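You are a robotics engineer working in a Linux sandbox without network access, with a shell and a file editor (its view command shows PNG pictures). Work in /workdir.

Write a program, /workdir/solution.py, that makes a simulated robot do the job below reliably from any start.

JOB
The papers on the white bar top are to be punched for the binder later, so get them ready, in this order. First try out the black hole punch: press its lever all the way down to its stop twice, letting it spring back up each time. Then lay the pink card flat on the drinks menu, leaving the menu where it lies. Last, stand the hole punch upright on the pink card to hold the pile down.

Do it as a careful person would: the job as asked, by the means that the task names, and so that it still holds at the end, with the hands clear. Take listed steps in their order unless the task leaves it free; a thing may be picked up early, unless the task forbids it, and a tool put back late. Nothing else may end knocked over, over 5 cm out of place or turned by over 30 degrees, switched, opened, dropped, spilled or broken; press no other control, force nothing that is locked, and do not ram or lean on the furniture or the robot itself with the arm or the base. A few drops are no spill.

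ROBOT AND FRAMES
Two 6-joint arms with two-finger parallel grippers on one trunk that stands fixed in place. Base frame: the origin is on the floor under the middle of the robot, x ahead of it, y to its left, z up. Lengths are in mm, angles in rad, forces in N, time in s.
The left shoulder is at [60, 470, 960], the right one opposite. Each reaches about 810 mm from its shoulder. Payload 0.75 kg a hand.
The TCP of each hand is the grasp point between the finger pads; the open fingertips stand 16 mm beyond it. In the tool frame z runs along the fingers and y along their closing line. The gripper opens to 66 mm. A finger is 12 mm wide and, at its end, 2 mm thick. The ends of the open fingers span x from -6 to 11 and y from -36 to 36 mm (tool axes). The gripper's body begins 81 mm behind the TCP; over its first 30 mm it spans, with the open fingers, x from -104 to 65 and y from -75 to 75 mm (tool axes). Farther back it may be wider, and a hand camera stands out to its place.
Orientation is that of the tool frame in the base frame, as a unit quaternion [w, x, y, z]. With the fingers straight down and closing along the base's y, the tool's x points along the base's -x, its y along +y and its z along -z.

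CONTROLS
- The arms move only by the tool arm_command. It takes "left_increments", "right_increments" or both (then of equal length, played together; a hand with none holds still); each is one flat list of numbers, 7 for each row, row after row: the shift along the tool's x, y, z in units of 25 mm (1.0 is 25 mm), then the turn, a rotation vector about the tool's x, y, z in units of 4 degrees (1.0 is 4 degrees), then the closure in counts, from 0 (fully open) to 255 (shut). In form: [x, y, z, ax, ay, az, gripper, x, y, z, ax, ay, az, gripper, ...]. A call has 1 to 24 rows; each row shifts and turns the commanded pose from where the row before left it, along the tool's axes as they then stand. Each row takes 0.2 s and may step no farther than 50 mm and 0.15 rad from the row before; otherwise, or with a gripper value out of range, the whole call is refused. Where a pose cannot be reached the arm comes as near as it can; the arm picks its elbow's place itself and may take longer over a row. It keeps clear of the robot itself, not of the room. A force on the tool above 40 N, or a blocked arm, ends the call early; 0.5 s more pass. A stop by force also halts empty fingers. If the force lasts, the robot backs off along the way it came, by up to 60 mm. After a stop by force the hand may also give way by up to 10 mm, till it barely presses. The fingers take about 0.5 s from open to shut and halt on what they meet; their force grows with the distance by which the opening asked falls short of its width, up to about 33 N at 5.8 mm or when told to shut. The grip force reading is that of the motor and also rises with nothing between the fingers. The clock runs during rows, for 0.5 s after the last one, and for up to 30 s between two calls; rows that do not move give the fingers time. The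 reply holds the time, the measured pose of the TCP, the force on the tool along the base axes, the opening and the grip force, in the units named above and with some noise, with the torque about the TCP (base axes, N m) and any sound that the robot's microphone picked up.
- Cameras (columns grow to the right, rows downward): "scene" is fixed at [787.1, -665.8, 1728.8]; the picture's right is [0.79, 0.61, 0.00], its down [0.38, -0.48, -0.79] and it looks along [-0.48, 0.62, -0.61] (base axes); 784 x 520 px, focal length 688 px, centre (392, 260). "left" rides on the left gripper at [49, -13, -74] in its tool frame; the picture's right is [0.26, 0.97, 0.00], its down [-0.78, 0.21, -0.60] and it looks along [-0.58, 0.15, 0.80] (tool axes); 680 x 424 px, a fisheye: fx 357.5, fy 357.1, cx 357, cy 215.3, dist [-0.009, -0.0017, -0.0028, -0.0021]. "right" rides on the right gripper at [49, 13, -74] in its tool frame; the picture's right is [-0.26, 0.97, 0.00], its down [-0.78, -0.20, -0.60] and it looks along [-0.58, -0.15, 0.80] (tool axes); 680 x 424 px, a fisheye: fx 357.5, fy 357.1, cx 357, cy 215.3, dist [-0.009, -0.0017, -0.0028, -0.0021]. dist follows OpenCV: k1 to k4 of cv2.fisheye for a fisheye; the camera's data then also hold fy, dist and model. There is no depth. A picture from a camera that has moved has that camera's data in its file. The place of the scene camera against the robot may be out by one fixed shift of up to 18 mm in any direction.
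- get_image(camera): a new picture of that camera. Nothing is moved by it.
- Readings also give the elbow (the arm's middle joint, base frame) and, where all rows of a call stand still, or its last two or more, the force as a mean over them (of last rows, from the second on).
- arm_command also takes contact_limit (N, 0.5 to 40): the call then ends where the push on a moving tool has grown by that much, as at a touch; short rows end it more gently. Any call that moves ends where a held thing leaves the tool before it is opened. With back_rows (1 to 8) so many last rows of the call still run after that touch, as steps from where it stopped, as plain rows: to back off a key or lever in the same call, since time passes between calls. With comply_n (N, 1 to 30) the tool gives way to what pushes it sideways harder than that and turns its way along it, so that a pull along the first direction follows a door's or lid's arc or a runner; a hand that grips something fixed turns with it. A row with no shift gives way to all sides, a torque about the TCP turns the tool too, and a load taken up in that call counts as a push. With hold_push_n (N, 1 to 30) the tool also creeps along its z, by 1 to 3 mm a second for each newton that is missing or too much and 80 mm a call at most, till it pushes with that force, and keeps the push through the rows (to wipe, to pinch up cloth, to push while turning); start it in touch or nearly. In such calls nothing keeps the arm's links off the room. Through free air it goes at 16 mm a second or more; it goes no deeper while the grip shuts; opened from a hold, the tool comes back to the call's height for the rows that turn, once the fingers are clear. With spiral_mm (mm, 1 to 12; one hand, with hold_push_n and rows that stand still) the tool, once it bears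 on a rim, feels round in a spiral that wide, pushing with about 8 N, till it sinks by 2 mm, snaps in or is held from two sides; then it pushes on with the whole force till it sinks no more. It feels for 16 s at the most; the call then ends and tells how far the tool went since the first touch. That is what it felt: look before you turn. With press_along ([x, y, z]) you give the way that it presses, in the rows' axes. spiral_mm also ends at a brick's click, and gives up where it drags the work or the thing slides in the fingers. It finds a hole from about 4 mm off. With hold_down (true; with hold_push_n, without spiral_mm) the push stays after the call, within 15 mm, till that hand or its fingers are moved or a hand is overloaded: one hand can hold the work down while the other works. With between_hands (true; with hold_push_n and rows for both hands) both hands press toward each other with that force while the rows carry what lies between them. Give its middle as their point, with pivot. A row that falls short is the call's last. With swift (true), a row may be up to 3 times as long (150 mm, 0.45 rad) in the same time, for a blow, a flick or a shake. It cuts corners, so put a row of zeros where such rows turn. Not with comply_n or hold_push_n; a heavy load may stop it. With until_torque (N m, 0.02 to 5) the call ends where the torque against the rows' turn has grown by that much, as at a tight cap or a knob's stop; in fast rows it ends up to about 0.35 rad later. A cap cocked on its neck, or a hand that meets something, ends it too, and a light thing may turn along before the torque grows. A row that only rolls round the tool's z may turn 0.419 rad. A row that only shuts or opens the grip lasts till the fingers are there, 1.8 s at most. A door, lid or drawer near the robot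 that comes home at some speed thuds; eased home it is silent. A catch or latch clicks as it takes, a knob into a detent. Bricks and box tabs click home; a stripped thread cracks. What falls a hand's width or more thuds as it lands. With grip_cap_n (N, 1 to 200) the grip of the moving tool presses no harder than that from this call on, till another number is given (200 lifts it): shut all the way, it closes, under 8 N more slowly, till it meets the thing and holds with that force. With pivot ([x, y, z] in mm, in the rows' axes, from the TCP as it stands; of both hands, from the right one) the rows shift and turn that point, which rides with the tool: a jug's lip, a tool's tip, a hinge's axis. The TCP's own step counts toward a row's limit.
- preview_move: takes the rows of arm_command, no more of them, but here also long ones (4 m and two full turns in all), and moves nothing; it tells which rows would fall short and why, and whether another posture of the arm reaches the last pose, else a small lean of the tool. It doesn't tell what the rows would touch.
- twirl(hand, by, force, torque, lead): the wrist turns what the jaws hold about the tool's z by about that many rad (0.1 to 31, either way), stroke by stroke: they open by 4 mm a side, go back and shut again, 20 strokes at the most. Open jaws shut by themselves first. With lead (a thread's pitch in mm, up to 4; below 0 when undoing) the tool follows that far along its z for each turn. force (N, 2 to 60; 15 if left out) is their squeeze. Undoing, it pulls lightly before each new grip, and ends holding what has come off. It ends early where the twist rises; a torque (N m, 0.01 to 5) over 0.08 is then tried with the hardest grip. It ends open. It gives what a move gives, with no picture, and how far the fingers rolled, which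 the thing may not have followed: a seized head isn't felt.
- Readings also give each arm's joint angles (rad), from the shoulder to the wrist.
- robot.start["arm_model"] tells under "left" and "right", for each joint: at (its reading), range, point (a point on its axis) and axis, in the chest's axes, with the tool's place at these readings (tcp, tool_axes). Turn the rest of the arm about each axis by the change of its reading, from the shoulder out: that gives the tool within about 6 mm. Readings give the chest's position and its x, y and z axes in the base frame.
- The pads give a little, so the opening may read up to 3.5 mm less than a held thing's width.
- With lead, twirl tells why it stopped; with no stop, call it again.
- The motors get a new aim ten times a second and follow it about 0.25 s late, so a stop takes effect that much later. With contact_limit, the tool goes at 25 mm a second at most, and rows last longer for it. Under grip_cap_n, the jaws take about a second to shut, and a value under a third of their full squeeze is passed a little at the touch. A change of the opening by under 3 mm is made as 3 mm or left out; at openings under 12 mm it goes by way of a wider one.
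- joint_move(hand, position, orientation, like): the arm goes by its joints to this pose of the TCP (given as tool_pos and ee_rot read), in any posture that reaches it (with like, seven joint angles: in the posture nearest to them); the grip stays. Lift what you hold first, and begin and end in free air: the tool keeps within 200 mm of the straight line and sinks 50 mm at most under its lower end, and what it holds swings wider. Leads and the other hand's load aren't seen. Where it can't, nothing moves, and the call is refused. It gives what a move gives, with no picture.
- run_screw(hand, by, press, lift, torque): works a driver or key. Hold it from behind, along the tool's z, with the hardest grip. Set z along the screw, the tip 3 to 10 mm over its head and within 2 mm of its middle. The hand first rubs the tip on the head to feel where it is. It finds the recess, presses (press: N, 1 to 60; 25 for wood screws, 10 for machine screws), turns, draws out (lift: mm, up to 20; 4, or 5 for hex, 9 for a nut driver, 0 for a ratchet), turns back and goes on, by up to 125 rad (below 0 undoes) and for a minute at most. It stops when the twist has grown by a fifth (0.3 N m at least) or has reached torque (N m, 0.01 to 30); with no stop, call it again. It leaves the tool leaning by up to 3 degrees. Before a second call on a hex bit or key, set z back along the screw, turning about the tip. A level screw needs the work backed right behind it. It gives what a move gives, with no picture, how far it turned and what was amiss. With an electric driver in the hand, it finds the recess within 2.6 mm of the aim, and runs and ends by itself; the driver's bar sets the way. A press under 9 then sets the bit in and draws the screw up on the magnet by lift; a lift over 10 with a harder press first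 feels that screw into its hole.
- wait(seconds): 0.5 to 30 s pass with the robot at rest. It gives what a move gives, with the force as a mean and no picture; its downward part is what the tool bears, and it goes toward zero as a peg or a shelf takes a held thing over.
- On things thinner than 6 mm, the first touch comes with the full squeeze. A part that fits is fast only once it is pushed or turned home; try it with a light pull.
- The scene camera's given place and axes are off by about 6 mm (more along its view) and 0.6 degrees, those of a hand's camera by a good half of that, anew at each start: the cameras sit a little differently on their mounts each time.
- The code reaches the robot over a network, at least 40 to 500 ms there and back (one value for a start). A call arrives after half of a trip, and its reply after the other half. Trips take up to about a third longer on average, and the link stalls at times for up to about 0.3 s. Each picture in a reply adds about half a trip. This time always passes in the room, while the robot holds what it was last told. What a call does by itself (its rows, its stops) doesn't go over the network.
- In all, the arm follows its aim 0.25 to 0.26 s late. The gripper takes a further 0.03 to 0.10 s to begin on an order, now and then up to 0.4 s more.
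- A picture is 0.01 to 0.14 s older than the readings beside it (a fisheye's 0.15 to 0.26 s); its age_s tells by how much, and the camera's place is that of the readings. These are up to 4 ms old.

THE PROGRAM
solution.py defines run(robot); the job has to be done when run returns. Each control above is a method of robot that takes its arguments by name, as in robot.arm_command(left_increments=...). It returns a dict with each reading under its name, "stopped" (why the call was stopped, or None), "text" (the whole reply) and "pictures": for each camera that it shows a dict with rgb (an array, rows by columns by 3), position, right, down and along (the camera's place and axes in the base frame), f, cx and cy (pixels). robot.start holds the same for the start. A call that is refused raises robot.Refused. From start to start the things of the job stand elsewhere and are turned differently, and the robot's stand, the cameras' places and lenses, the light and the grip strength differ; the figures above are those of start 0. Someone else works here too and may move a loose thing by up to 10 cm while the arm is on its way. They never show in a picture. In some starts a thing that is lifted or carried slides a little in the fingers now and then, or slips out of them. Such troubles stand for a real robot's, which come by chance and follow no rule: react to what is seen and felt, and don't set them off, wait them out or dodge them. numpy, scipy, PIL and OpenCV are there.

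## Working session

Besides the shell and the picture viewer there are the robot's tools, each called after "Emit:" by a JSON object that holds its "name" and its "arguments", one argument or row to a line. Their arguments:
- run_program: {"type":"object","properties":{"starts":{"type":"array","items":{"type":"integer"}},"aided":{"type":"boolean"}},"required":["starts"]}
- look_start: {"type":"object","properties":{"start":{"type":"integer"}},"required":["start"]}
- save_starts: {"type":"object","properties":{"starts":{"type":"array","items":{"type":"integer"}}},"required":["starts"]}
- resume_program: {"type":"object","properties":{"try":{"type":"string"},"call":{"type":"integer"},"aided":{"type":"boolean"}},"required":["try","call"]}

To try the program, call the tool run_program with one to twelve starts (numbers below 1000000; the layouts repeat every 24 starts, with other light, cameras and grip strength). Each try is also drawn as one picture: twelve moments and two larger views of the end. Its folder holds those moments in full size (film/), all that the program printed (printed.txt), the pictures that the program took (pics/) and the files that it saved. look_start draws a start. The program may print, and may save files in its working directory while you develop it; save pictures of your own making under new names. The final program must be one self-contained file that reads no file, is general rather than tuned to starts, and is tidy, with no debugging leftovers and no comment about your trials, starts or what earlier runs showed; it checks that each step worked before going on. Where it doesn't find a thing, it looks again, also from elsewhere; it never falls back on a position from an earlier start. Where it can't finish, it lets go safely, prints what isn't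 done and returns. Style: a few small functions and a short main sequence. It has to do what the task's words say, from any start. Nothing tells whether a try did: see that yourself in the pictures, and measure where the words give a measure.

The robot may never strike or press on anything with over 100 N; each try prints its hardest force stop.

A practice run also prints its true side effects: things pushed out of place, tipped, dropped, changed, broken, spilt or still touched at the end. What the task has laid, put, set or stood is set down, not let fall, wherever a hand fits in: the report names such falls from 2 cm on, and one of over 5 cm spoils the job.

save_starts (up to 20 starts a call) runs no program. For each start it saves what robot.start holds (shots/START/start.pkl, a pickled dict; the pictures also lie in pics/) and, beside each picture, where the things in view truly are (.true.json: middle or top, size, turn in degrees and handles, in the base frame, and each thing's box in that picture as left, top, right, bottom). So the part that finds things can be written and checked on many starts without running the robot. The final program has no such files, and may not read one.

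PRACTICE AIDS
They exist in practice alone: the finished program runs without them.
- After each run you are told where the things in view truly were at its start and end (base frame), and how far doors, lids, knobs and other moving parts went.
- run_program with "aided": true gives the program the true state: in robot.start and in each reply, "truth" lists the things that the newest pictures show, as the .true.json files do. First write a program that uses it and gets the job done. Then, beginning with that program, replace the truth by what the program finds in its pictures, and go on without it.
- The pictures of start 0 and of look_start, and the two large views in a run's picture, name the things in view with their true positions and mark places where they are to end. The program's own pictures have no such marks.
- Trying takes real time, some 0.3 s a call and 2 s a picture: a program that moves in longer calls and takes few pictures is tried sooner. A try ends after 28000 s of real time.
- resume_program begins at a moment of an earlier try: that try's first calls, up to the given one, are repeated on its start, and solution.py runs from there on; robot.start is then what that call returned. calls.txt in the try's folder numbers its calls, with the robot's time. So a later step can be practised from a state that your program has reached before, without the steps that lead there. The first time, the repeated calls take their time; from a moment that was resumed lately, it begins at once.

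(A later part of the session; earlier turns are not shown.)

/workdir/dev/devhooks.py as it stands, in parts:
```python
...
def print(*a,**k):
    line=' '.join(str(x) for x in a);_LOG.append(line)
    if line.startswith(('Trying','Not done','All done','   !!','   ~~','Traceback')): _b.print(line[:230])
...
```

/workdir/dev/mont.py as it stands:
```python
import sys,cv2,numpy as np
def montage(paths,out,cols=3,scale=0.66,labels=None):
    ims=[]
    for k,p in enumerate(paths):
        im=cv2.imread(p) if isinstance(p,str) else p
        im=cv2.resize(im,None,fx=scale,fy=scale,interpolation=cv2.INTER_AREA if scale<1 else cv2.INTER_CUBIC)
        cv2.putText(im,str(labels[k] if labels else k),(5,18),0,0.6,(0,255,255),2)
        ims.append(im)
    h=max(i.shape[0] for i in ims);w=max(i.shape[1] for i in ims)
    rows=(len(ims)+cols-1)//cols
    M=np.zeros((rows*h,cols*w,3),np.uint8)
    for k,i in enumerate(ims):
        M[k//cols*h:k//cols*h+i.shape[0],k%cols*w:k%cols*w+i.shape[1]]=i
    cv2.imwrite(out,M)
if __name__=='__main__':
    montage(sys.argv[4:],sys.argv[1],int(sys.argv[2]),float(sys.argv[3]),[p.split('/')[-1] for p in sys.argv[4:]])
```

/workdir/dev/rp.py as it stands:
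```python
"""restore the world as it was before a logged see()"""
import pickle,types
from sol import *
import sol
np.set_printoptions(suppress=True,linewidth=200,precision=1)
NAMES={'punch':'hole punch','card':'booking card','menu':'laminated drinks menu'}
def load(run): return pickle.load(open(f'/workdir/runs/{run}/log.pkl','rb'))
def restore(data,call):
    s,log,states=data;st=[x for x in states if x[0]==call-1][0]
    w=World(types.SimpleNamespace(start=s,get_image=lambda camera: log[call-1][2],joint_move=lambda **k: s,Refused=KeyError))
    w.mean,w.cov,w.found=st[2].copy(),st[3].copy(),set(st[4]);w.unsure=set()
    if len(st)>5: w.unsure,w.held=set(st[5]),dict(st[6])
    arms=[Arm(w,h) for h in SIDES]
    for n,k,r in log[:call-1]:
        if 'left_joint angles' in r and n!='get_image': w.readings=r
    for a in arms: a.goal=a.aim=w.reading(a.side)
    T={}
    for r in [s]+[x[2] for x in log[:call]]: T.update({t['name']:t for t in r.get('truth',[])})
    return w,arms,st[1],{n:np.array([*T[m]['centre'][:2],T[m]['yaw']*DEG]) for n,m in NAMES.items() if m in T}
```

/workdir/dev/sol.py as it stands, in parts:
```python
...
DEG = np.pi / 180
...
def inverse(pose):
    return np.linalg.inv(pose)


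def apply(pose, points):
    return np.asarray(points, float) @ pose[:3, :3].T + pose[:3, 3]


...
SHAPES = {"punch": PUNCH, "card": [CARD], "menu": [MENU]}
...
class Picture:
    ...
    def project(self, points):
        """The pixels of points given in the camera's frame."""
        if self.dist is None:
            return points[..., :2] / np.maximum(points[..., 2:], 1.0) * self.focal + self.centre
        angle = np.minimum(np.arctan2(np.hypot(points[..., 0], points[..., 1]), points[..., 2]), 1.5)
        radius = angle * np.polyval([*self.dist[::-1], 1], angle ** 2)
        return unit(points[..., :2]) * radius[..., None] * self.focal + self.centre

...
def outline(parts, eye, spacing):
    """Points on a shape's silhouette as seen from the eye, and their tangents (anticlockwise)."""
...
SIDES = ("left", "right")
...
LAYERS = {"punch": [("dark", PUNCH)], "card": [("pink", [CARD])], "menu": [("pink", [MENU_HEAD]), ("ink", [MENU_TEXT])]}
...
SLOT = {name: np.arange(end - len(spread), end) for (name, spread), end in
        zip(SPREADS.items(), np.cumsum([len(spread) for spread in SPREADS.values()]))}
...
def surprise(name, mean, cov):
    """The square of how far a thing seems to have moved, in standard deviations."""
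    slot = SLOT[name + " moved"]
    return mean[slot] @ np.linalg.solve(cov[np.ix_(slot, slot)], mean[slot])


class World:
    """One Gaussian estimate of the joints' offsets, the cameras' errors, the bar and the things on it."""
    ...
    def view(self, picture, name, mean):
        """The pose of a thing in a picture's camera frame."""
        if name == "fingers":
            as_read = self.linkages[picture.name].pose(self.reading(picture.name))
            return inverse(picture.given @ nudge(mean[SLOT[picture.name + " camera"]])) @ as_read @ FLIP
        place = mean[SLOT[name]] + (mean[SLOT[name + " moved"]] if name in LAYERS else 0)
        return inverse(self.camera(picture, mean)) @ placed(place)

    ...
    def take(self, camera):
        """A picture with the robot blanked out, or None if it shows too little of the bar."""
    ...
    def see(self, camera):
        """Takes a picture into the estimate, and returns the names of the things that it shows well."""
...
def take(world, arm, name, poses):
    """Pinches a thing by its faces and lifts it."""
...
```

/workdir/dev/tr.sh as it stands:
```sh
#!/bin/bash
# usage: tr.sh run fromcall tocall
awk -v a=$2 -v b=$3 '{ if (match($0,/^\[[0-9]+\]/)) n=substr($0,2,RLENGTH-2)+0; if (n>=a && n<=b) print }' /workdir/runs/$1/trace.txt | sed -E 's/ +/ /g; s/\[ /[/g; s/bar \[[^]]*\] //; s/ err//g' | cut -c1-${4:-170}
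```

Emit:
{"name": "run_program", "arguments": {
  "starts": [60,61,62,63,64,65,66,67,68,69,70,71],
  "aided": true
}}

```text
start 60: the program ran to its end; ended at 257 s after 140 calls; force stops 0; side effects: none; picture: runs/028_start60/film.png
truly, at the start (base frame, mm): hole punch lever middle [498.0, 285.0, 1093.0], turned to -0.0 degrees (shut 0.0, open 16.0); booking card middle [396.0, -234.0, 1036.0], turned -157.0 degrees; laminated drinks menu middle [472.0, -43.0, 1036.0], turned -82.0 degrees; hole punch middle [508.0, 284.0, 1054.0], turned -95.0 degrees
truly, at the end (base frame, mm): hole punch lever middle [455.0, -40.0, 1096.0], turned to -0.0 degrees (shut 0.0, open 16.0); booking card middle [466.0, -46.0, 1037.0], turned -162.0 degrees; laminated drinks menu middle [472.0, -43.0, 1035.0], turned -82.0 degrees; hole punch middle [464.0, -46.0, 1057.0], turned -122.0 degrees
truly, parts that move: hole punch lever turns from 0 (shut) to 16 (open) degrees: -0 at the start, -0 to 16 on the way, -0 at the end
All done.

start 61: the program ran to its end; ended at 315 s after 150 calls; force stops 0; side effects: none; picture: runs/028_start61/film.png
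truly, at the start (base frame, mm): hole punch lever middle [427.0, 267.0, 1093.0], turned to -0.0 degrees (shut 0.0, open 16.0); booking card middle [597.0, -218.0, 1036.0], turned -66.0 degrees; laminated drinks menu middle [452.0, -28.0, 1036.0], turned -173.0 degrees; hole punch middle [426.0, 277.0, 1054.0], turned 7.0 degrees; tall glass middle [690.0, -464.0, 1110.0], turned 180.0 degrees
truly, at the end (base frame, mm): hole punch lever middle [447.0, -18.0, 1096.0], turned to -0.0 degrees (shut 0.0, open 16.0); booking card middle [458.0, -10.0, 1037.0], turned -30.0 degrees; laminated drinks menu middle [452.0, -28.0, 1035.0], turned -173.0 degrees; hole punch middle [455.0, -11.0, 1057.0], turned -49.0 degrees; tall glass middle [690.0, -464.0, 1110.0], turned 180.0 degrees
truly, parts that move: hole punch lever turns from 0 (shut) to 16 (open) degrees: -0 at the start, -0 to 16 on the way, -0 at the end
All done.

start 62: the program ran to its end; ended at 240 s after 136 calls; force stops 0; side effects: none; picture: runs/028_start62/film.png
truly, at the start (base frame, mm): hole punch lever middle [542.0, 322.0, 1093.0], turned to -0.0 degrees (shut 0.0, open 16.0); booking card middle [523.0, -302.0, 1036.0], turned 151.0 degrees; laminated drinks menu middle [526.0, 9.0, 1036.0], turned -99.0 degrees; hole punch middle [539.0, 312.0, 1054.0], turned 165.0 degrees; tall glass middle [690.0, -417.0, 1110.0], turned 180.0 degrees
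truly, at the end (base frame, mm): hole punch lever middle [518.0, 13.0, 1096.0], turned to -0.0 degrees (shut 0.0, open 16.0); booking card middle [517.0, 5.0, 1037.0], turned 174.0 degrees; laminated drinks menu middle [527.0, 9.0, 1035.0], turned -99.0 degrees; hole punch middle [517.0, 3.0, 1057.0], turned 173.0 degrees; tall glass middle [690.0, -417.0, 1110.0], turned 180.0 degrees
truly, parts that move: hole punch lever turns from 0 (shut) to 16 (open) degrees: -0 at the start, -0 to 16 on the way, -0 at the end
All done.

start 63: the program ran to its end; ended at 931 s after 479 calls; force stops 4, the hardest at 40 N; side effects: none; picture: runs/028_start63/film.png
truly, at the start (base frame, mm): hole punch lever middle [602.0, 228.0, 1093.0], turned to -0.0 degrees (shut 0.0, open 16.0); booking card middle [546.0, -205.0, 1036.0], turned 74.0 degrees; laminated drinks menu middle [436.0, 19.0, 1036.0], turned -112.0 degrees; hole punch middle [592.0, 232.0, 1054.0], turned 69.0 degrees; tall glass middle [690.0, -398.0, 1110.0], turned 180.0 degrees
truly, at the end (base frame, mm): hole punch lever middle [458.0, 40.0, 1096.0], turned to -0.0 degrees (shut 0.0, open 16.0); booking card middle [451.0, 28.0, 1037.0], turned 135.0 degrees; laminated drinks menu middle [437.0, 22.0, 1035.0], turned -113.0 degrees; hole punch middle [451.0, 33.0, 1057.0], turned 135.0 degrees; tall glass middle [690.0, -398.0, 1110.0], turned 180.0 degrees
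truly, parts that move: hole punch lever turns from 0 (shut) to 16 (open) degrees: -0 at the start, -0 to 16 on the way, -0 at the end
   !! stopped 84 stopped in row 2 (right hand): the force on the tool passed its limit at 40 N (the readings are from after the stop); the commanded pose is now the measured one | time_s: 132.7 left_tool_pos: [269.6, 471.8, 1190.1
Trying to lay the card on the menu: the right arm was held up (stopped in row 2 (right hand): the force on the tool passed its limit at 40 N (the readings are from after the stop); the commanded pose is now the measured one).
   !! stopped 142 stopped in row 2 (right hand): the force on the tool passed its limit at 40 N (the readings are from after the stop); the commanded pose is now the measured one | time_s: 252.7 left_tool_pos: [272.0, 470.1, 1188.
Trying to lay the card on the menu: the right arm was held up (stopped in row 2 (right hand): the force on the tool passed its limit at 40 N (the readings are from after the stop); the commanded pose is now the measured one).
   !! stopped 201 stopped in row 2 (right hand): the force on the tool passed its limit at 40 N (the readings are from after the stop); the commanded pose is now the measured one | time_s: 374.8 left_tool_pos: [273.3, 469.2, 1187.
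Trying to lay the card on the menu: the right arm was held up (stopped in row 2 (right hand): the force on the tool passed its limit at 40 N (the readings are from after the stop); the commanded pose is now the measured one).
   !! stopped 260 stopped in row 2 (right hand): the force on the tool passed its limit at 40 N (the readings are from after the stop); the commanded pose is now the measured one | time_s: 494.4 left_tool_pos: [274.4, 469.5, 1187.
Trying to lay the card on the menu: the right arm was held up (stopped in row 2 (right hand): the force on the tool passed its limit at 40 N (the readings are from after the stop); the commanded pose is now the measured one).
Trying to lay the card on the menu: the card has slipped out.
All done.

start 64: the program ran to its end; ended at 225 s after 125 calls; force stops 0; side effects: none; picture: runs/028_start64/film.png
truly, at the start (base frame, mm): hole punch lever middle [417.0, 230.0, 1093.0], turned to -0.0 degrees (shut 0.0, open 16.0); booking card middle [381.0, -305.0, 1036.0], turned -107.0 degrees; laminated drinks menu middle [465.0, -65.0, 1036.0], turned -76.0 degrees; hole punch middle [412.0, 221.0, 1054.0], turned 149.0 degrees; tall glass middle [690.0, -475.0, 1110.0], turned 180.0 degrees
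truly, at the end (base frame, mm): hole punch lever middle [462.0, -63.0, 1096.0], turned to -0.0 degrees (shut 0.0, open 16.0); booking card middle [462.0, -71.0, 1037.0], turned -75.0 degrees; laminated drinks menu middle [465.0, -65.0, 1035.0], turned -76.0 degrees; hole punch middle [462.0, -73.0, 1057.0], turned 176.0 degrees; tall glass middle [690.0, -475.0, 1110.0], turned 180.0 degrees
truly, parts that move: hole punch lever turns from 0 (shut) to 16 (open) degrees: -0 at the start, -0 to 16 on the way, -0 at the end
All done.

start 65: the program ran to its end; ended at 408 s after 185 calls; force stops 0; side effects: none; picture: runs/028_start65/film.png
truly, at the start (base frame, mm): hole punch lever middle [462.0, 122.0, 1093.0], turned to -0.0 degrees (shut 0.0, open 16.0); booking card middle [619.0, -206.0, 1036.0], turned -5.0 degrees; laminated drinks menu middle [510.0, -31.0, 1036.0], turned -92.0 degrees; hole punch middle [455.0, 130.0, 1054.0], turned 42.0 degrees; tall glass middle [730.0, -460.0, 1110.0], turned 180.0 degrees
truly, at the end (base frame, mm): hole punch lever middle [487.0, -37.0, 1096.0], turned to -0.0 degrees (shut 0.0, open 16.0); booking card middle [500.0, -37.0, 1037.0], turned 17.0 degrees; laminated drinks menu middle [510.0, -31.0, 1035.0], turned -92.0 degrees; hole punch middle [497.0, -32.0, 1057.0], turned -65.0 degrees
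truly, parts that move: hole punch lever turns from 0 (shut) to 16 (open) degrees: -0 at the start, -0 to 16 on the way, -0 at the end
All done.

start 66: the program ran to its end; ended at 299 s after 147 calls; force stops 0; side effects: none; picture: runs/028_start66/film.png
truly, at the start (base frame, mm): hole punch lever middle [429.0, 247.0, 1093.0], turned to -0.0 degrees (shut 0.0, open 16.0); booking card middle [516.0, -125.0, 1036.0], turned -140.0 degrees; laminated drinks menu middle [582.0, 83.0, 1036.0], turned -103.0 degrees; hole punch middle [436.0, 255.0, 1054.0], turned -44.0 degrees
truly, at the end (base frame, mm): hole punch lever middle [541.0, 95.0, 1096.0], turned to -0.0 degrees (shut 0.0, open 16.0); booking card middle [547.0, 90.0, 1037.0], turned -103.0 degrees; laminated drinks menu middle [582.0, 83.0, 1035.0], turned -103.0 degrees; hole punch middle [551.0, 98.0, 1057.0], turned -72.0 degrees
truly, parts that move: hole punch lever turns from 0 (shut) to 16 (open) degrees: -0 at the start, -0 to 16 on the way, -0 at the end
All done.

start 67: the program ran to its end; ended at 227 s after 126 calls; force stops 0; side effects: none; picture: runs/028_start67/film.png
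truly, at the start (base frame, mm): hole punch lever middle [446.0, 264.0, 1093.0], turned to -0.0 degrees (shut 0.0, open 16.0); booking card middle [390.0, -238.0, 1036.0], turned -178.0 degrees; laminated drinks menu middle [544.0, 4.0, 1036.0], turned 169.0 degrees; hole punch middle [436.0, 261.0, 1054.0], turned 105.0 degrees; tall glass middle [690.0, -438.0, 1110.0], turned 180.0 degrees
truly, at the end (base frame, mm): hole punch lever middle [556.0, 28.0, 1096.0], turned to -0.0 degrees (shut 0.0, open 16.0); booking card middle [549.0, 8.0, 1037.0], turned -131.0 degrees; laminated drinks menu middle [544.0, 0.0, 1035.0], turned 169.0 degrees; hole punch middle [551.0, 19.0, 1057.0], turned 151.0 degrees; tall glass middle [690.0, -438.0, 1110.0], turned 180.0 degrees
truly, parts that move: hole punch lever turns from 0 (shut) to 16 (open) degrees: -0 at the start, -0 to 16 on the way, -0 at the end
All done.

start 68: the program ran to its end; ended at 370 s after 212 calls; force stops 0; side effects: none; picture: runs/028_start68/film.png
truly, at the start (base frame, mm): hole punch lever middle [494.0, 70.0, 1093.0], turned to -0.0 degrees (shut 0.0, open 16.0); booking card middle [409.0, -427.0, 1036.0], turned -29.0 degrees; laminated drinks menu middle [454.0, -253.0, 1036.0], turned -77.0 degrees; hole punch middle [484.0, 68.0, 1054.0], turned 100.0 degrees; tall glass middle [690.0, -592.0, 1110.0], turned 180.0 degrees
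truly, at the end (base frame, mm): hole punch lever middle [445.0, -268.0, 1096.0], turned to -0.0 degrees (shut 0.0, open 16.0); booking card middle [447.0, -254.0, 1037.0], turned -2.0 degrees; laminated drinks menu middle [454.0, -253.0, 1035.0], turned -77.0 degrees; hole punch middle [443.0, -257.0, 1057.0], turned 7.0 degrees
truly, parts that move: hole punch lever turns from 0 (shut) to 16 (open) degrees: -0 at the start, -0 to 16 on the way, -0 at the end
All done.

start 69: the program ran to its end; ended at 359 s after 201 calls; force stops 0; side effects: none; picture: runs/028_start69/film.png
truly, at the start (base frame, mm): hole punch lever middle [497.0, 60.0, 1093.0], turned to -0.0 degrees (shut 0.0, open 16.0); booking card middle [510.0, -362.0, 1036.0], turned 69.0 degrees; laminated drinks menu middle [523.0, -192.0, 1036.0], turned 84.0 degrees; hole punch middle [488.0, 54.0, 1054.0], turned 124.0 degrees
truly, at the end (base frame, mm): hole punch lever middle [541.0, -206.0, 1096.0], turned to -0.0 degrees (shut 0.0, open 16.0); booking card middle [539.0, -189.0, 1037.0], turned 86.0 degrees; laminated drinks menu middle [523.0, -192.0, 1035.0], turned 84.0 degrees; hole punch middle [537.0, -196.0, 1057.0], turned 24.0 degrees
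truly, parts that move: hole punch lever turns from 0 (shut) to 16 (open) degrees: -0 at the start, -0 to 16 on the way, -0 at the end
All done.

start 70: the program ran to its end; ended at 280 s after 159 calls; force stops 0; side effects: none; picture: runs/028_start70/film.png
truly, at the start (base frame, mm): hole punch lever middle [383.0, 158.0, 1093.0], turned to -0.0 degrees (shut 0.0, open 16.0); booking card middle [527.0, -256.0, 1036.0], turned -77.0 degrees; laminated drinks menu middle [509.0, -41.0, 1036.0], turned 88.0 degrees; hole punch middle [388.0, 167.0, 1054.0], turned -31.0 degrees; tall glass middle [648.0, -410.0, 1110.0], turned 180.0 degrees; tall glass middle [708.0, -490.0, 1110.0], turned 180.0 degrees; tall glass middle [728.0, -350.0, 1110.0], turned 180.0 degrees
truly, at the end (base frame, mm): hole punch lever middle [515.0, -45.0, 1096.0], turned to -0.0 degrees (shut 0.0, open 16.0); booking card middle [523.0, -41.0, 1037.0], turned -30.0 degrees; laminated drinks menu middle [509.0, -41.0, 1035.0], turned 88.0 degrees; hole punch middle [524.0, -40.0, 1057.0], turned -61.0 degrees; tall glass middle [648.0, -410.0, 1110.0], turned 180.0 degrees; tall glass middle [708.0, -490.0, 1110.0], turned 180.0 degrees
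truly, parts that move: hole punch lever turns from 0 (shut) to 16 (open) degrees: -0 at the start, -0 to 16 on the way, -0 at the end
All done.

start 71: the program ran to its end; ended at 299 s after 166 calls; force stops 0; side effects: none; picture: runs/028_start71/film.png
truly, at the start (base frame, mm): hole punch lever middle [520.0, 75.0, 1093.0], turned to -0.0 degrees (shut 0.0, open 16.0); booking card middle [427.0, -440.0, 1036.0], turned -175.0 degrees; laminated drinks menu middle [393.0, -152.0, 1036.0], turned 168.0 degrees; hole punch middle [510.0, 74.0, 1054.0], turned 96.0 degrees; tall glass middle [690.0, -520.0, 1110.0], turned 180.0 degrees
truly, at the end (base frame, mm): hole punch lever middle [413.0, -135.0, 1096.0], turned to -0.0 degrees (shut 0.0, open 16.0); booking card middle [405.0, -150.0, 1037.0], turned -112.0 degrees; laminated drinks menu middle [393.0, -152.0, 1035.0], turned 168.0 degrees; hole punch middle [407.0, -143.0, 1057.0], turned 141.0 degrees; tall glass middle [690.0, -520.0, 1110.0], turned 180.0 degrees
truly, parts that move: hole punch lever turns from 0 (shut) to 16 (open) degrees: -0 at the start, -0 to 16 on the way, -0 at the end
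All done.
```

```bash
cd /workdir/dev; grep -n "^==\|^Trying" ../runs/028_start63/trace.txt | cut -c1-60 | tr '\n' ';'; echo; ./tr.sh 028_start63 3 110 175 | grep -v "line l\|travel l"
```

```text
1:== survey t=2 call 2;21:== press_lever t=60 call 24;44:== press_lever t=85 call 47;68:== slide_card t=114 call 72;78:Trying to lay the card on the menu: the right arm was hel;79:== let_go t=134 call 85;102:== survey t=172 call 107;123:== slide_card t=239 call 131;132:Trying to lay the card on the menu: the right arm was he;133:== let_go t=254 call 143;156:== survey t=297 call 167;177:== slide_card t=361 call 190;186:Trying to lay the card on the menu: the right arm was he;187:== let_go t=376 call 202;210:== survey t=417 call 226;231:== slide_card t=481 call 249;240:Trying to lay the card on the menu: the right arm was he;241:== let_go t=495 call 261;264:== survey t=539 call 285;285:== slide_card t=603 call 308;297:== slide_card t=630 call 325;309:== slide_card t=651 call 338;321:== slide_card t=670 call 350;339:== take t=706 call 370;343:== carry t=714 call 374;345:Trying to lay the card on the menu: the card has slipped;346:== let_go t=720 call 376;351:== push_punch t=733 call 381;361:== push_punch t=763 call 395;371:== push_punch t=798 call 411;381:== push_punch t=835 call 427;398:== take t=890 call 456;402:== carry t=897 call 461;
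[3] t=2 see s cmp punch [0.7 -13.2 0.8] card [6.9 -12.2 0.6] menu [5.5 -13. -0.1] lev 1035.3
[6] t=10 see l elm punch [-0.9 4.9 0.5] card [2.7 7.4 0.3] menu [2.4 6.2 -0.3] lev 1034.9
[8] t=14 see l p punch [-1.4 3.6 0.4] card [2.2 6.1 0.3] menu [2. 4.9 -0.2] lev 1034.9
[10] t=19 see l p punch [-1.8 2.8 0.5] card [1.9 5.2 0.3] menu [1.7 4. -0.2] lev 1035.0
[12] t=24 see l cm punch [-0.7 1.5 0.4] card [3.3 3.9 0.3] menu [2.7 2.5 -0.1] lev 1034.5
[15] t=37 travel r tip [416.4 -34.7 113.4] miss [0.5 0.3 -1.2] dq [0. 0.2 -0.2 -0.1 0.2 -0.3] F [-13.2, -13.7, -7.5] w 66.0 0.1
[16] t=37 see r mr punch [-2.9 0.2 0. ] card [-1.2 3.2 -0. ] menu [-0.5 2.2 -0.4] lev 1034.5
[17] t=41 travel r tip [463.7 -188.2 97.4] miss [0.6 -0.3 -2.4] dq [-0.3 0.3 -0.1 0.6 0.2 -0.2] F [15.7, 12.2, 6.8] w 66.0 0.1
[18] t=41 see r c punch [-4.3 -1.2 -0.4] card [-6.8 3.3 -2.6] menu [-3.2 1.9 -0.7] lev 1034.2
[19] t=45 travel r tip [450.2 -206.1 94.8] miss [0.3 0.6 0.8] dq [-0. 0. -0.2 0.2 -0. -0.1] F [-12.7, -12.0, -11.4] w 66.0 0.1
[20] t=45 see r c punch [-4.8 -2.2 -0.5] card [-8.2 2.2 -2.7] menu [-4.1 1.2 -0.9] lev 1033.9
[21] t=50 travel r tip [398.8 -37.8 107.6] miss [-0.9 0.8 -3.4] dq [0.1 0.1 0.4 0.1 -0.2 0.2] F [2.0, 2.6, 6.8] w 66.0 0.1
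[22] t=50 see r punch [-4.8 -2.2 -0.5] card [-8.2 2.2 -2.7] menu [-4.1 1.2 -0.9] lev 1033.9
[24] t=60 travel r tip [259.3 -465.8 141.3] miss [-0.7 0.2 -0.7] dq [0.2 -0.2 0.3 -0.1 -0.1 0.3] F [9.1, 1.8, 8.0] w 66.0 0.0
== press_lever t=60 call 24
[27] t=66 see l p punch [-6. -1.8 -0.4] card [-8.9 2.7 -2.6] menu [-5.3 1.4 -0.7] lev 1034.3
[28] t=66 see s cmp punch [-6.1 -2.1 -0.4] card [-8.9 2.2 -2.2] menu [-5.6 1.3 -0.7] lev 1034.1
[30] t=68 see l p punch [-6.1 -2.6 -0.5] card [-8.9 1.6 -2.2] menu [-5.5 0.7 -0.8] lev 1034.1
[31] t=68 see s cm punch [-5.8 -2.9 -0.5] card [-9. 0.7 -2. ] menu [-5.6 0.2 -0.8] lev 1033.8
[46] t=85 see l p punch [-4.8 -2.5 -1.3] card [-9. 0.5 -2. ] menu [-5.6 -0.1 -0.8] lev 1033.9
[47] t=85 see s cmp punch [-6. -4.1 -0.6] card [-9.2 0.2 -1.8] menu [-6. -0.2 -0.8] lev 1033.7
== press_lever t=85 call 47
[50] t=88 see l p punch [-6.4 -4. -0.6] card [-9.3 0.2 -1.8] menu [-6.2 -0.3 -0.8] lev 1033.8
[51] t=88 see s cmp punch [-6.3 -4.3 -0.6] card [-9.3 -0.2 -1.6] menu [-6.3 -0.5 -0.8] lev 1033.6
[54] t=92 see l p punch [-6.5 -4.3 -0.6] card [-9.4 -0.4 -1.6] menu [-6.3 -0.7 -0.8] lev 1033.7
[55] t=92 see s cm punch [-6.4 -4.5 -0.6] card [-9.4 -0.7 -1.5] menu [-6.4 -0.9 -0.8] lev 1033.6
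[69] t=108 see l punch [-6.4 -4.5 -0.6] card [-9.4 -0.7 -1.5] menu [-6.4 -0.9 -0.8] lev 1033.6
[70] t=108 see s cm punch [-6.4 -4.5 -0.6] card [-9.4 -0.9 -1.5] menu [-6.4 -1. -0.8] lev 1033.5
[72] t=114 see l p punch [-5.9 -5.3 -0.5] card [-9.4 -1.1 -1.5] menu [-6.3 -1.2 -0.8] lev 1033.7
== slide_card t=114 call 72
[74] t=124 travel r tip [533.2 -213.3 71.7] miss [-0.4 0.4 -1. ] dq [0. 0.3 -0.5 0.1 0.7 0. ] F [-17.3, -9.0, -8.4] w 0.0 15.9
[75] t=124 see r punch [-5.9 -5.3 -0.5] card [-9.4 -1.1 -1.5] menu [-6.3 -1.2 -0.8] lev 1033.7
[76] t=124 see s cmp punch [-5. -4.3 0. ] card [-9.2 -2. -1.4] menu [-6.2 -1.9 -0.8] lev 1033.3
[77] t=127 line r tip [545.6 -207.7 17.5] miss [0.8 -0.6 7.7] dq [-0.1 -0.5 -0.5 -0.1 0.1 0. ] F [9.1, 4.0, 20.0] w 0.0 15.4
[82] t=130 see r punch [-5. -4.3 0. ] card [-11.2 -4. -1.4] menu [-6.2 -1.9 -0.8] lev 1033.3
[83] t=130 see s cmp punch [-5.1 -4.3 0.2] card [-11.2 -4. -1.4] menu [-6.3 -1.8 -0.9] lev 1033.3
 !! stopped 84 stopped in row 2 (right hand): the force on the tool passed its limit at 40 N (the readings are from after the stop); the commanded pose is now the measured one
[85] t=134 line r tip [544. -207.9 17.6] miss [-0.9 0.8 -1.2] dq [0.1 0.2 -0.2 0. 0.4 -0.1] F [5.0, 2.7, 14.3] w 0.0 0.1
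Trying to lay the card on the menu: the right arm was held up (stopped in row 2 (right hand): the force on the tool passed its limit at 40 N (the readings are from after the s
== let_go t=134 call 85
[86] t=136 line r tip [517.7 -225.9 41.1] miss [0.6 1.1 -27.6] dq [0.1 2.7 -0. -0.1 1.6 0.3] F [-0.4, 0.9, -8.8] w 0.0 0.1
[87] t=140 travel r tip [257.7 -467.5 141.5] miss [1.1 -0.5 0.8] dq [0. 0.3 -0.4 -0.1 0.2 -0.3] F [10.4, 0.5, 10.0] w 66.0 0.1
[88] t=140 see s mp punch [-5.3 -4.3 0.3] card [-186.4 7. -1.4] menu [-6.2 -1.8 -0.9] lev 1033.3
[89] t=145 travel r tip [335. -220.7 127.3] miss [0.2 -0.1 -0.5] dq [-0.1 -0. 0.1 0.1 -0.1 -0.2] F [-9.5, -6.1, -7.8] w 66.0 0.0
[90] t=145 see r punch [-5.3 -4.3 0.3] card [-186.4 7. -1.4] menu [-6.2 -1.8 -0.9] lev 1033.3
[91] t=145 see s mp punch [-5.4 -4.2 0.3] card [-186.4 7. -1.4] menu [-6.2 -1.7 -0.9] lev 1033.4
[92] t=150 travel r tip [307.4 -234.5 119.6] miss [-0.1 -0.2 0.8] dq [-0. -0.1 -0.1 0. 0. 0.3] F [-11.6, -11.7, -14.3] w 66.0 0.0
[93] t=150 see r punch [-5.4 -4.2 0.3] card [-186.4 7. -1.4] menu [-6.2 -1.7 -0.9] lev 1033.4
[94] t=150 see s mp punch [-5.5 -4.2 0.4] card [-186.4 7. -1.4] menu [-6.2 -1.6 -1. ] lev 1033.4
[95] t=153 travel r tip [303.6 -226.3 119.9] miss [0.5 0. 1.1] dq [-0.1 0.1 -0.4 0. 0.2 -0.4] F [-7.8, -8.9, -10.5] w 66.0 0.1
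[96] t=153 see r punch [-5.5 -4.2 0.4] card [-186.4 7. -1.4] menu [-6.2 -1.6 -1. ] lev 1033.4
[97] t=153 see s mp punch [-5.6 -4.1 0.4] card [-186.4 7. -1.4] menu [-6.2 -1.6 -1. ] lev 1033.4
[98] t=157 travel r tip [257. -466.6 139.9] miss [0.2 0.6 -0.8] dq [0.1 -0.1 0.2 0.1 -0.2 0.1] F [8.3, 1.4, 11.8] w 66.0 0.0
[100] t=162 see l punch [-5.6 -4.1 0.4] card [-186.4 7. -1.4] menu [-6.2 -1.6 -1. ] lev 1033.4
[101] t=162 see s p punch [-5.8 -4. 0.4] card [-186.4 7. -1.4] menu [-6.2 -1.4 -1. ] lev 1033.4
[103] t=166 see l m punch [-6. -3.7 0.4] card [-186.4 7. -1.4] menu [-6.3 -1.2 -1. ] lev 1033.6
[104] t=166 see s mp punch [-6.1 -3.7 0.4] card [-186.4 7. -1.4] menu [-6.3 -1.1 -1. ] lev 1033.6
[106] t=172 see l punch [-6.1 -3.7 0.4] card [-186.4 7. -1.4] menu [-6.3 -1.1 -1. ] lev 1033.6
[107] t=172 see s mp punch [-6.2 -3.7 0.4] card [-186.4 7. -1.4] menu [-6.3 -1. -1. ] lev 1033.6
== survey t=172 call 107
[110] t=180 see s cmp punch [-6.2 -3.7 0.5] card [-9. -1.9 -0.1] menu [-6.3 -1. -1. ] lev 1033.6
```

```bash
cd /workdir/dev; export OMP_NUM_THREADS=1; cat > ovl.py <<'E'
"""overlays the fit after see(); second row is a feature"""
import sys,os
from rp import *
from mont import montage
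run=sys.argv[1];d=load(run);ims=[];lab=[];feat=os.environ.get('F','pink')
_fit=World.fit
def fit(w,p,name,g,sp):
    f=_fit(w,p,name,g,sp)
    if name in os.environ.get('N','card menu').split(): print('    ',name,'share %.2f cover %.2f'%(f.share,f.cover),*(('moved',f.mean[SLOT[name+' moved']]/[1,1,DEG],'surprise %.0f'%surprise(name,f.mean,f.cov)) if name in LAYERS else ()))
    return f
World.fit=fit
for c in map(int,sys.argv[2:]):
    w,arms,cam,T=restore(d,c);pic=w.take(cam);print(c,cam);r=w.see(cam);print('  ->',sorted(r),w[cam]/DEG if cam in SIDES else '',w[cam+' camera']/([1]*3+[DEG]*3))
    im=cv2.cvtColor(d[1][c-1][2]['pictures'][cam]['rgb'],cv2.COLOR_RGB2BGR).copy()
    for n in LAYERS:
        if n in w.found and n not in w.held:
            v=w.view(pic,n,w.mean);pts,_=outline(SHAPES[n],inverse(v)[:3,3],4)
            for p in pic.project(apply(v,pts)): cv2.circle(im,tuple(p.round().astype(int).tolist()),1,(0,255,0) if n in r else (0,0,255),-1)
    f=cv2.cvtColor(np.clip(abs(pic.features[feat])*230,0,255).astype(np.uint8),cv2.COLOR_GRAY2BGR);f[pic.clear==0]=(80,0,0)
    ims+=[im,f];lab+=[c,feat]
montage(ims,'/tmp/m.png',4,0.7,lab)
E
python3 ovl.py 028_start63 16 18 20 22 75 76
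```

```text
16 right
     menu share 0.78 cover 0.98 moved [-14.4  16.2  -0.7] surprise 10
  -> ['menu', 'right'] [-1.7 -0.4 -0.3  3.1  1.9  1.6] [-0.3  0.4  0.8  0.1 -0.   0.1]
18 right
     card share 0.77 cover 0.88 moved [-7.5 -0.3 -3.2] surprise 18
  -> ['card'] [-1.1 -0.8  0.   2.1  1.5  2.1] [-0.3  0.4  0.8  0.1 -0.   0.1]
20 right
     card share 0.69 cover 0.90 moved [-2.1 -3.7 -0. ] surprise 5
  -> ['card'] [-1.  -1.1  0.5  1.9  1.1  2.2] [-0.   0.1  0.8 -0.1 -0.2  0.1]
22 right
     menu share 0.54 cover 1.56 moved [-12.8  -2.5   0.9] surprise 49
  -> [] [-1.  -1.1  0.5  1.9  1.1  2.2] [-0.   0.1  0.8 -0.1 -0.2  0.1]
75 right
     card share 0.28 cover 0.71 moved [ 9.5 15.4  3.4] surprise 57
     menu share 0.44 cover 0.83 moved [ 4.1 34.5  1.1] surprise 132
  -> [] [-1.  -1.6  1.2  1.8  1.1  1.7] [-0.1  0.2  0.8 -0.  -0.2  0.1]
76 scene
     card share 1.00 cover 1.00 moved [ 0.3 -0.1  1. ] surprise 1
     menu share 0.99 cover 2.19 moved [ 0.  0. -0.] surprise 0
  -> ['card', 'menu', 'punch']  [ -9.5  12.  -10.9  -0.    0.8   0.4]
```

View /tmp/m.png

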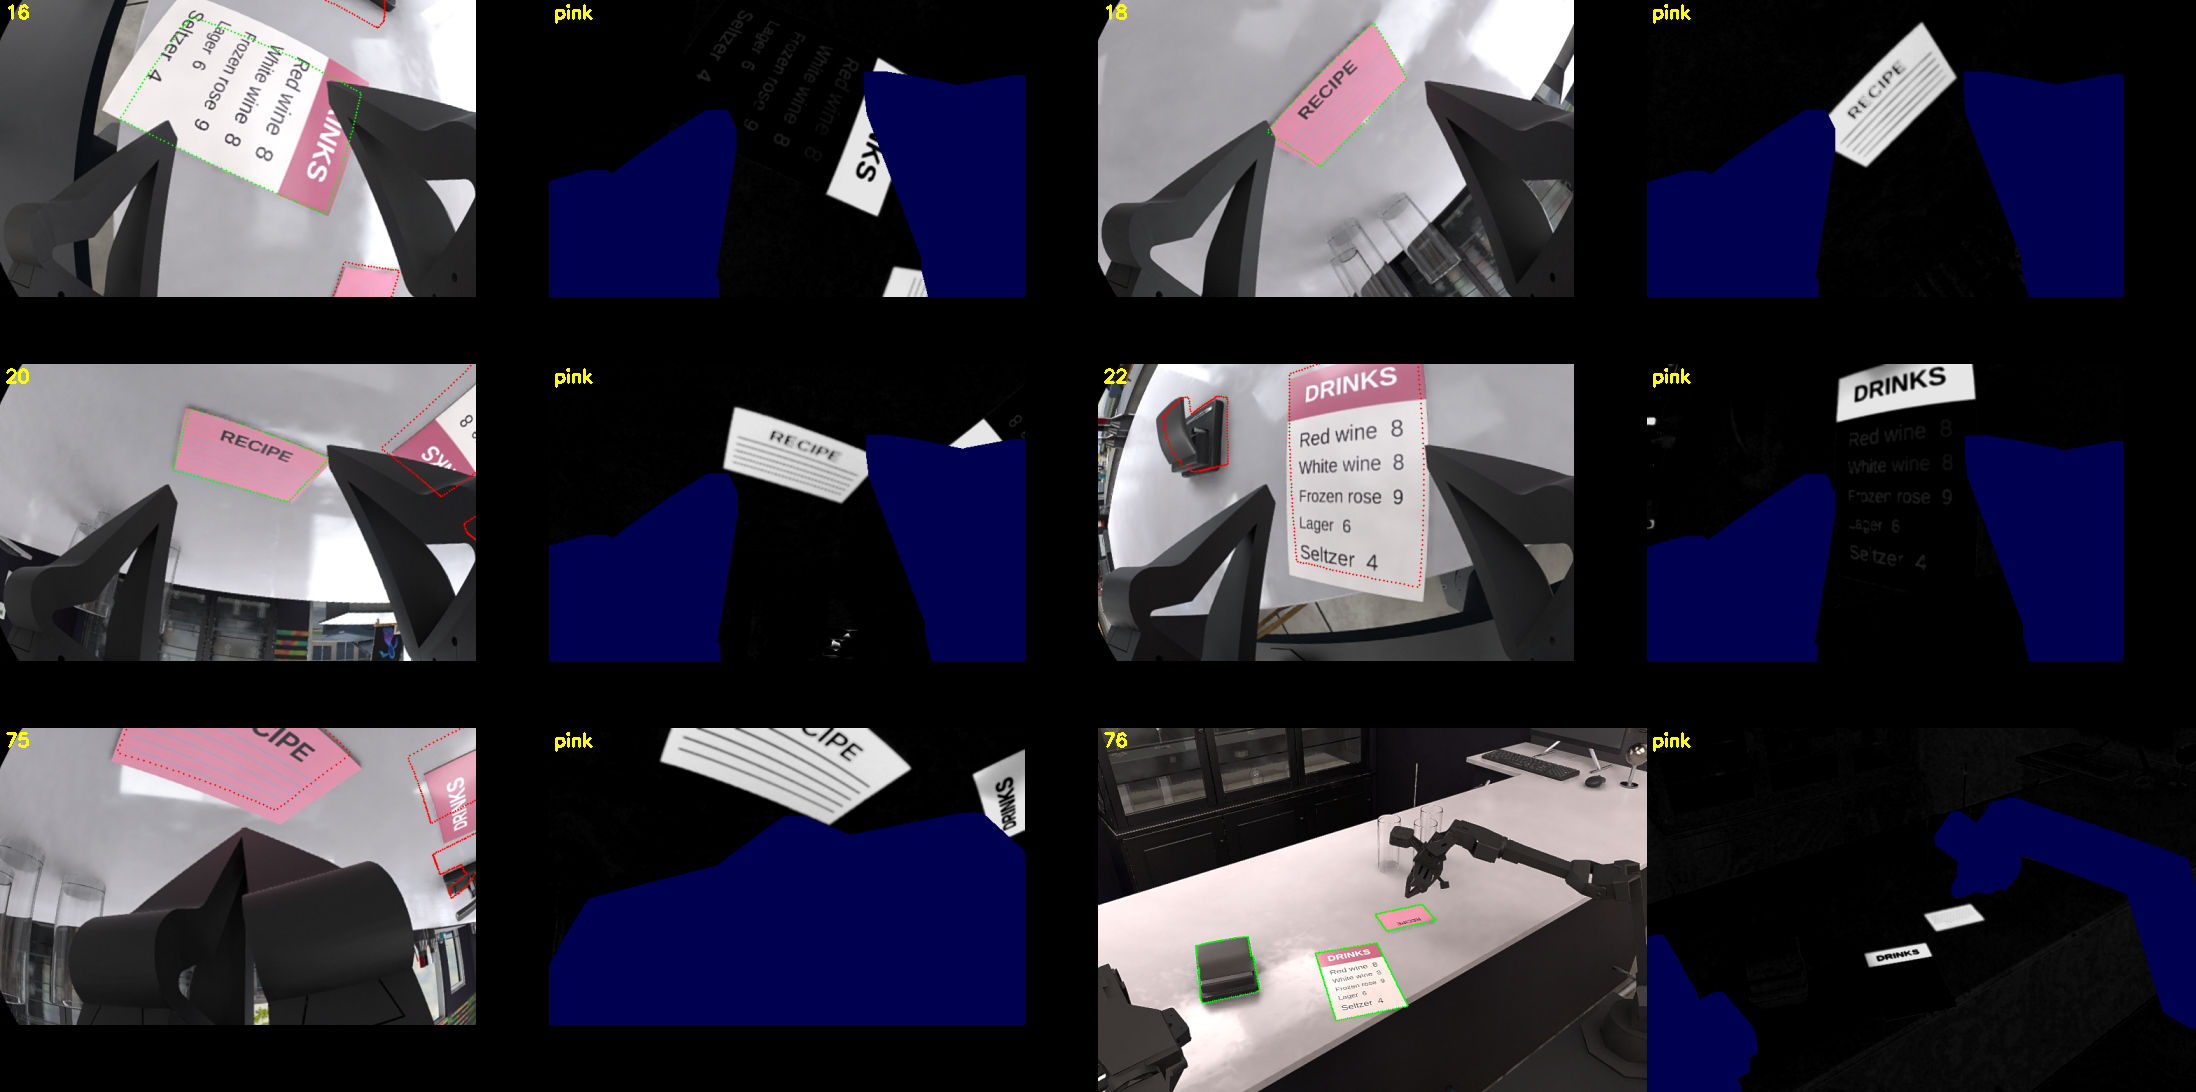

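```bash
cd /workdir/dev; export OMP_NUM_THREADS=1; ./tr.sh 028_start63 360 382 160 | grep -v "line l\|travel l"; python3 - <<'E'
from rp import *
d=load('028_start63')
for n in range(368,382):
    k,a,r=d[1][n-1]
    T=[(t['centre'],t['yaw']) for t in r.get('truth',[]) if 'card' in t['name']]
    if k=='get_image': print(n,a,T)
    else: print(n,k,r['right_width'],r['right_grasp_force'],r['stopped'],T)
E
```

```text
[360] t=686 line r tip [376.4 -229.5 31.7] miss [0.3 -1.2 2.1] dq [-0.2 -0.4 0.1 0.1 -0.1 -0. ] F [-2.5, -1.8, -9.9] w 0.0 16.0
[361] t=691 travel r tip [306.8 -242.4 128. ] miss [-0.2 0.9 0.2] dq [0.3 0.1 -0.3 -0.2 0.1 0.4] F [0.7, 2.8, -8.4] w 65.8 0.1
[362] t=691 see r punch [-8.2 -7.7 0.2] card [-21.3 -2.6 -2.3] menu [-8. -4.4 -1.3] lev 1034.8
[363] t=691 see s cmp punch [-8.2 -7.7 0.2] card [-10.1 -3.1 -0.9] menu [-8. -4.4 -1.3] lev 1034.8
[365] t=704 travel r tip [253.4 -226.3 -0.6] miss [-0.5 0.8 -1.4] dq [0.1 0.2 -0.2 0.3 -0.2 -0.8] F [0.9, -2.4, 5.0] w 35.1 0.1
[366] t=704 see r punch [-8.2 -7.7 0.2] card [-10.1 -3.1 -0.9] menu [-8. -4.4 -1.3] lev 1034.8
[367] t=704 see s cmp punch [-8.2 -7.7 0.2] card [-9.8 -3.2 -0.4] menu [-8. -4.4 -1.3] lev 1034.8
[368] t=706 line r tip [283.7 -227.7 -0.4] miss [-0.5 0.3 -1.2] dq [0.1 0.3 -0.4 0.6 0.1 -0.5] F [-1.6, 11.3, -5.4] w 35.1 0.0
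[369] t=706 see r punch [-8.2 -7.7 0.2] card [-9.8 -3.2 -0.4] menu [-8. -4.4 -1.3] lev 1034.8
[370] t=706 see s cmp punch [-8.2 -7.7 0.2] card [-9.4 -3.2 -0.2] menu [-8. -4.4 -1.3] lev 1034.8
== take t=706 call 370
[371] t=708 line r tip [312.8 -228.2 0.2] miss [-1.8 0.1 -0.6] dq [0.5 0. -0.3 0.9 0.2 -0.5] F [-4.6, -11.5, 1.1] w 35.1 0.0
[373] t=711 grip r tip [315. -228.4 -1. ] miss [0.4 -0.2 -1.7] dq [-0.1 0. 0.2 -0.1 -0.3 -0.1] F [-1.3, 5.8, 1.6] w 0.5 20.1
[374] t=714 line r tip [325.2 -228.5 48.2] miss [1.2 -0.3 -0.3] dq [0. 0.4 0. -0.6 0.3 0.4] F [-1.0, 2.1, -7.5] w 0.5 19.6
== carry t=714 call 374
[376] t=720 line r tip [415.4 4.8 46.7] miss [2.8 -4.9 -2.8] dq [-0.3 -0.3 0.5 -1.9 -0.1 1.4] F [-12.9, -10.8, -4.7] w 0.3 19.8
Trying to lay the card on the menu: the card has slipped out.
== let_go t=720 call 376
[377] t=722 grip r tip [415.5 5.7 45.7] miss [2.9 -4. -3.9] dq [-0.3 -0. 0.3 -1.6 -0. 1.3] F [-11.6, -11.0, -4.4] w 14.3 0.0
[378] t=724 line r tip [394.5 -40.8 74.2] miss [3.1 -2.9 -4.9] dq [-0.2 0.2 0.3 -1.2 -0.1 0.9] F [11.3, 13.1, 2.7] w 14.3 0.1
[380] t=733 travel r tip [255.1 -470. 139.6] miss [-0.6 0.6 2.4] dq [0.2 0.1 -0.6 0. 0.5 0.2] F [2.6, 0.2, -6.7] w 65.8 0.1
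[381] t=733 see s cmp punch [-8.3 -7.7 0.2] card [-7. -5.7 -0.5] menu [-7.9 -4. -1.5] lev 1034.8
== push_punch t=733 call 381
368 arm_command 35.1 0.0 None [([344.0, -225.0, 1036.0], 76.0)]
369 {'camera': 'right'} [([344.0, -225.0, 1036.0], 76.0)]
370 {'camera': 'scene'} [([344.0, -225.0, 1036.0], 76.0)]
371 arm_command 35.1 0.0 None [([344.0, -225.0, 1036.0], 76.0)]
372 arm_command 35.1 0.1 None [([344.0, -225.0, 1036.0], 76.0)]
373 arm_command 0.5 20.1 None [([345.0, -225.0, 1042.0], 76.0)]
374 arm_command 0.5 19.6 None [([359.0, -233.0, 1083.0], 75.0)]
375 arm_command 0.0 19.9 None [([446.0, 15.0, 1061.0], 135.0)]
376 arm_command 0.3 19.8 None [([451.0, 36.0, 1059.0], 140.0)]
377 arm_command 14.3 0.0 None [([450.0, 35.0, 1037.0], 136.0)]
378 arm_command 14.3 0.1 None [([450.0, 35.0, 1037.0], 136.0)]
379 arm_command 51.7 0.1 None [([450.0, 35.0, 1037.0], 136.0)]
380 arm_command 65.8 0.1 None [([450.0, 35.0, 1037.0], 136.0)]
381 {'camera': 'scene'} [([450.0, 35.0, 1037.0], 136.0)]
```

```bash
cd /workdir/dev; export OMP_NUM_THREADS=1; cat > an31.py <<'E'
import sys,glob,os
from rp import *
np.set_printoptions(precision=2)
runs=[os.path.basename(d) for d in sorted(glob.glob('/workdir/runs/01[5-9]_*')+glob.glob('/workdir/runs/0[2-9]*')) if os.path.exists(d+'/log.pkl')]
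H=[];E=[];rows=[]
for run in runs:
    if run.startswith('020'): continue
    d=load(run);h=[];e=[];z=1036;g=[];ge=[]
    for k,a,r in d[1]:
        for t in r.get('truth',[]):
            if 'card' in t['name']: z=t['centre'][2]
        if k!='arm_command': continue
        for s in SIDES:
            inc=a.get(s+'_increments')
            if inc and inc[-1]==255 and inc[6]==255 and r[s+'_width']<3:
                (h if z>1045 and s=='right' else e).append(r[s+'_width']);(g if z>1045 and s=='right' else ge).append(r[s+'_grasp_force'])
    H+=h;E+=e
    if h: rows.append((np.mean(h),run[4:],h,round(np.median(g),1),round(np.median(ge),1)))
print('held',len(H),dict(zip(*[x.tolist() for x in np.unique(H,return_counts=True)])))
print('empty',len(E),dict(zip(*[x.tolist() for x in np.unique(E,return_counts=True)])))
for r in sorted(rows)[:6]+sorted(rows)[-3:]: print(*r[1:])
E
python3 an31.py
```

```text
held 226 {0.0: 2, 0.3: 1, 0.5: 1, 0.6: 3, 1.0: 3, 1.1: 34, 1.2: 66, 1.3: 60, 1.4: 50, 1.5: 5, 2.2: 1}
empty 3054 {0.0: 2992, 0.5: 1, 0.6: 1, 1.0: 1, 1.1: 11, 1.2: 18, 1.3: 18, 1.4: 11, 1.5: 1}
start63 [0.5, 0.0, 0.3] 19.8 15.7
start116 [0.6, 0.6, 0.6] 32.7 25.8
start28 [1.3, 1.3, 0.0] 33.1 25.7
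start31 [1.0, 1.0, 1.0] 33.3 25.8
start24 [1.1, 1.1] 33.1 25.6
start31 [1.1, 1.1] 33.0 25.8
start42 [1.4, 1.4, 1.4, 1.4, 1.4, 1.4] 23.8 18.9
start57 [1.5, 1.5, 1.5, 1.5] 24.0 18.8
start47 [2.2, 1.4, 1.4, 1.4, 1.4] 29.5 23.4
```

```bash
cd /workdir/dev; export OMP_NUM_THREADS=1; cat > an31.py <<'E'
import sys,glob,os
from rp import *
np.set_printoptions(precision=2)
runs=[os.path.basename(d) for d in sorted(glob.glob('/workdir/runs/01[5-9]_*')+glob.glob('/workdir/runs/0[2-9]*')) if os.path.exists(d+'/log.pkl')]
R={'card':[],'punch':[],'empty':[]};LR=[];odd=[]
for run in runs:
    d=load(run);held={st[0]:st[6] for st in d[2]};S={s:[] for s in SIDES};H=[]
    tr=open(f'/workdir/runs/{run}/trace.txt').read().split('\n')
    takes=[int(l.split()[-1]) for l in tr if l.startswith('== take')];holding=False
    for i,(k,a,r) in enumerate(d[1]):
        if i in takes: holding='soon'
        if k!='arm_command': continue
        for s in SIDES:
            inc=a.get(s+'_increments')
            if not inc: continue
            if inc[-1]==255 and holding: holding=True;H.append((s,r[s+'_width'],r[s+'_grasp_force'],i+1))
            elif inc[-1]==255 and not r['stopped']: S[s].append(r[s+'_grasp_force'])
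            elif holding is True: holding=False
    m={s:np.median(S[s]) for s in SIDES if S[s]}
    if len(m)==2: LR.append(m['left']/m['right'])
    for s in m: R['empty']+=[f/m[s] for f in S[s]]
    for s,wd,f,c in H:
        if s in m:
            R['punch' if wd>3.5 else 'card'].append(f/m[s])
            if f/m[s]<1.15: odd.append((run,c,wd,round(float(f/m[s]),2)))
for k in R: print(k,len(R[k]),np.percentile(R[k],(0,.5,2,50,98,99.5,100)))
print('left/right',np.percentile(LR,(0,5,50,95,100)));print(odd)
E
python3 an31.py
```

```text
card 329 [0.01 1.22 1.25 1.28 1.33 1.34 1.34]
punch 610 [0.07 1.24 1.25 1.28 1.32 1.39 1.41]
empty 3736 [0.   0.92 0.94 1.   1.04 1.27 1.3 ]
left/right [0.92 0.99 1.   1.03 1.06]
[('015_start47', 335, 2.2, 0.01), ('021_start57', 173, 16.0, 0.07), ('021_start59', 117, 15.8, 0.08)]
```

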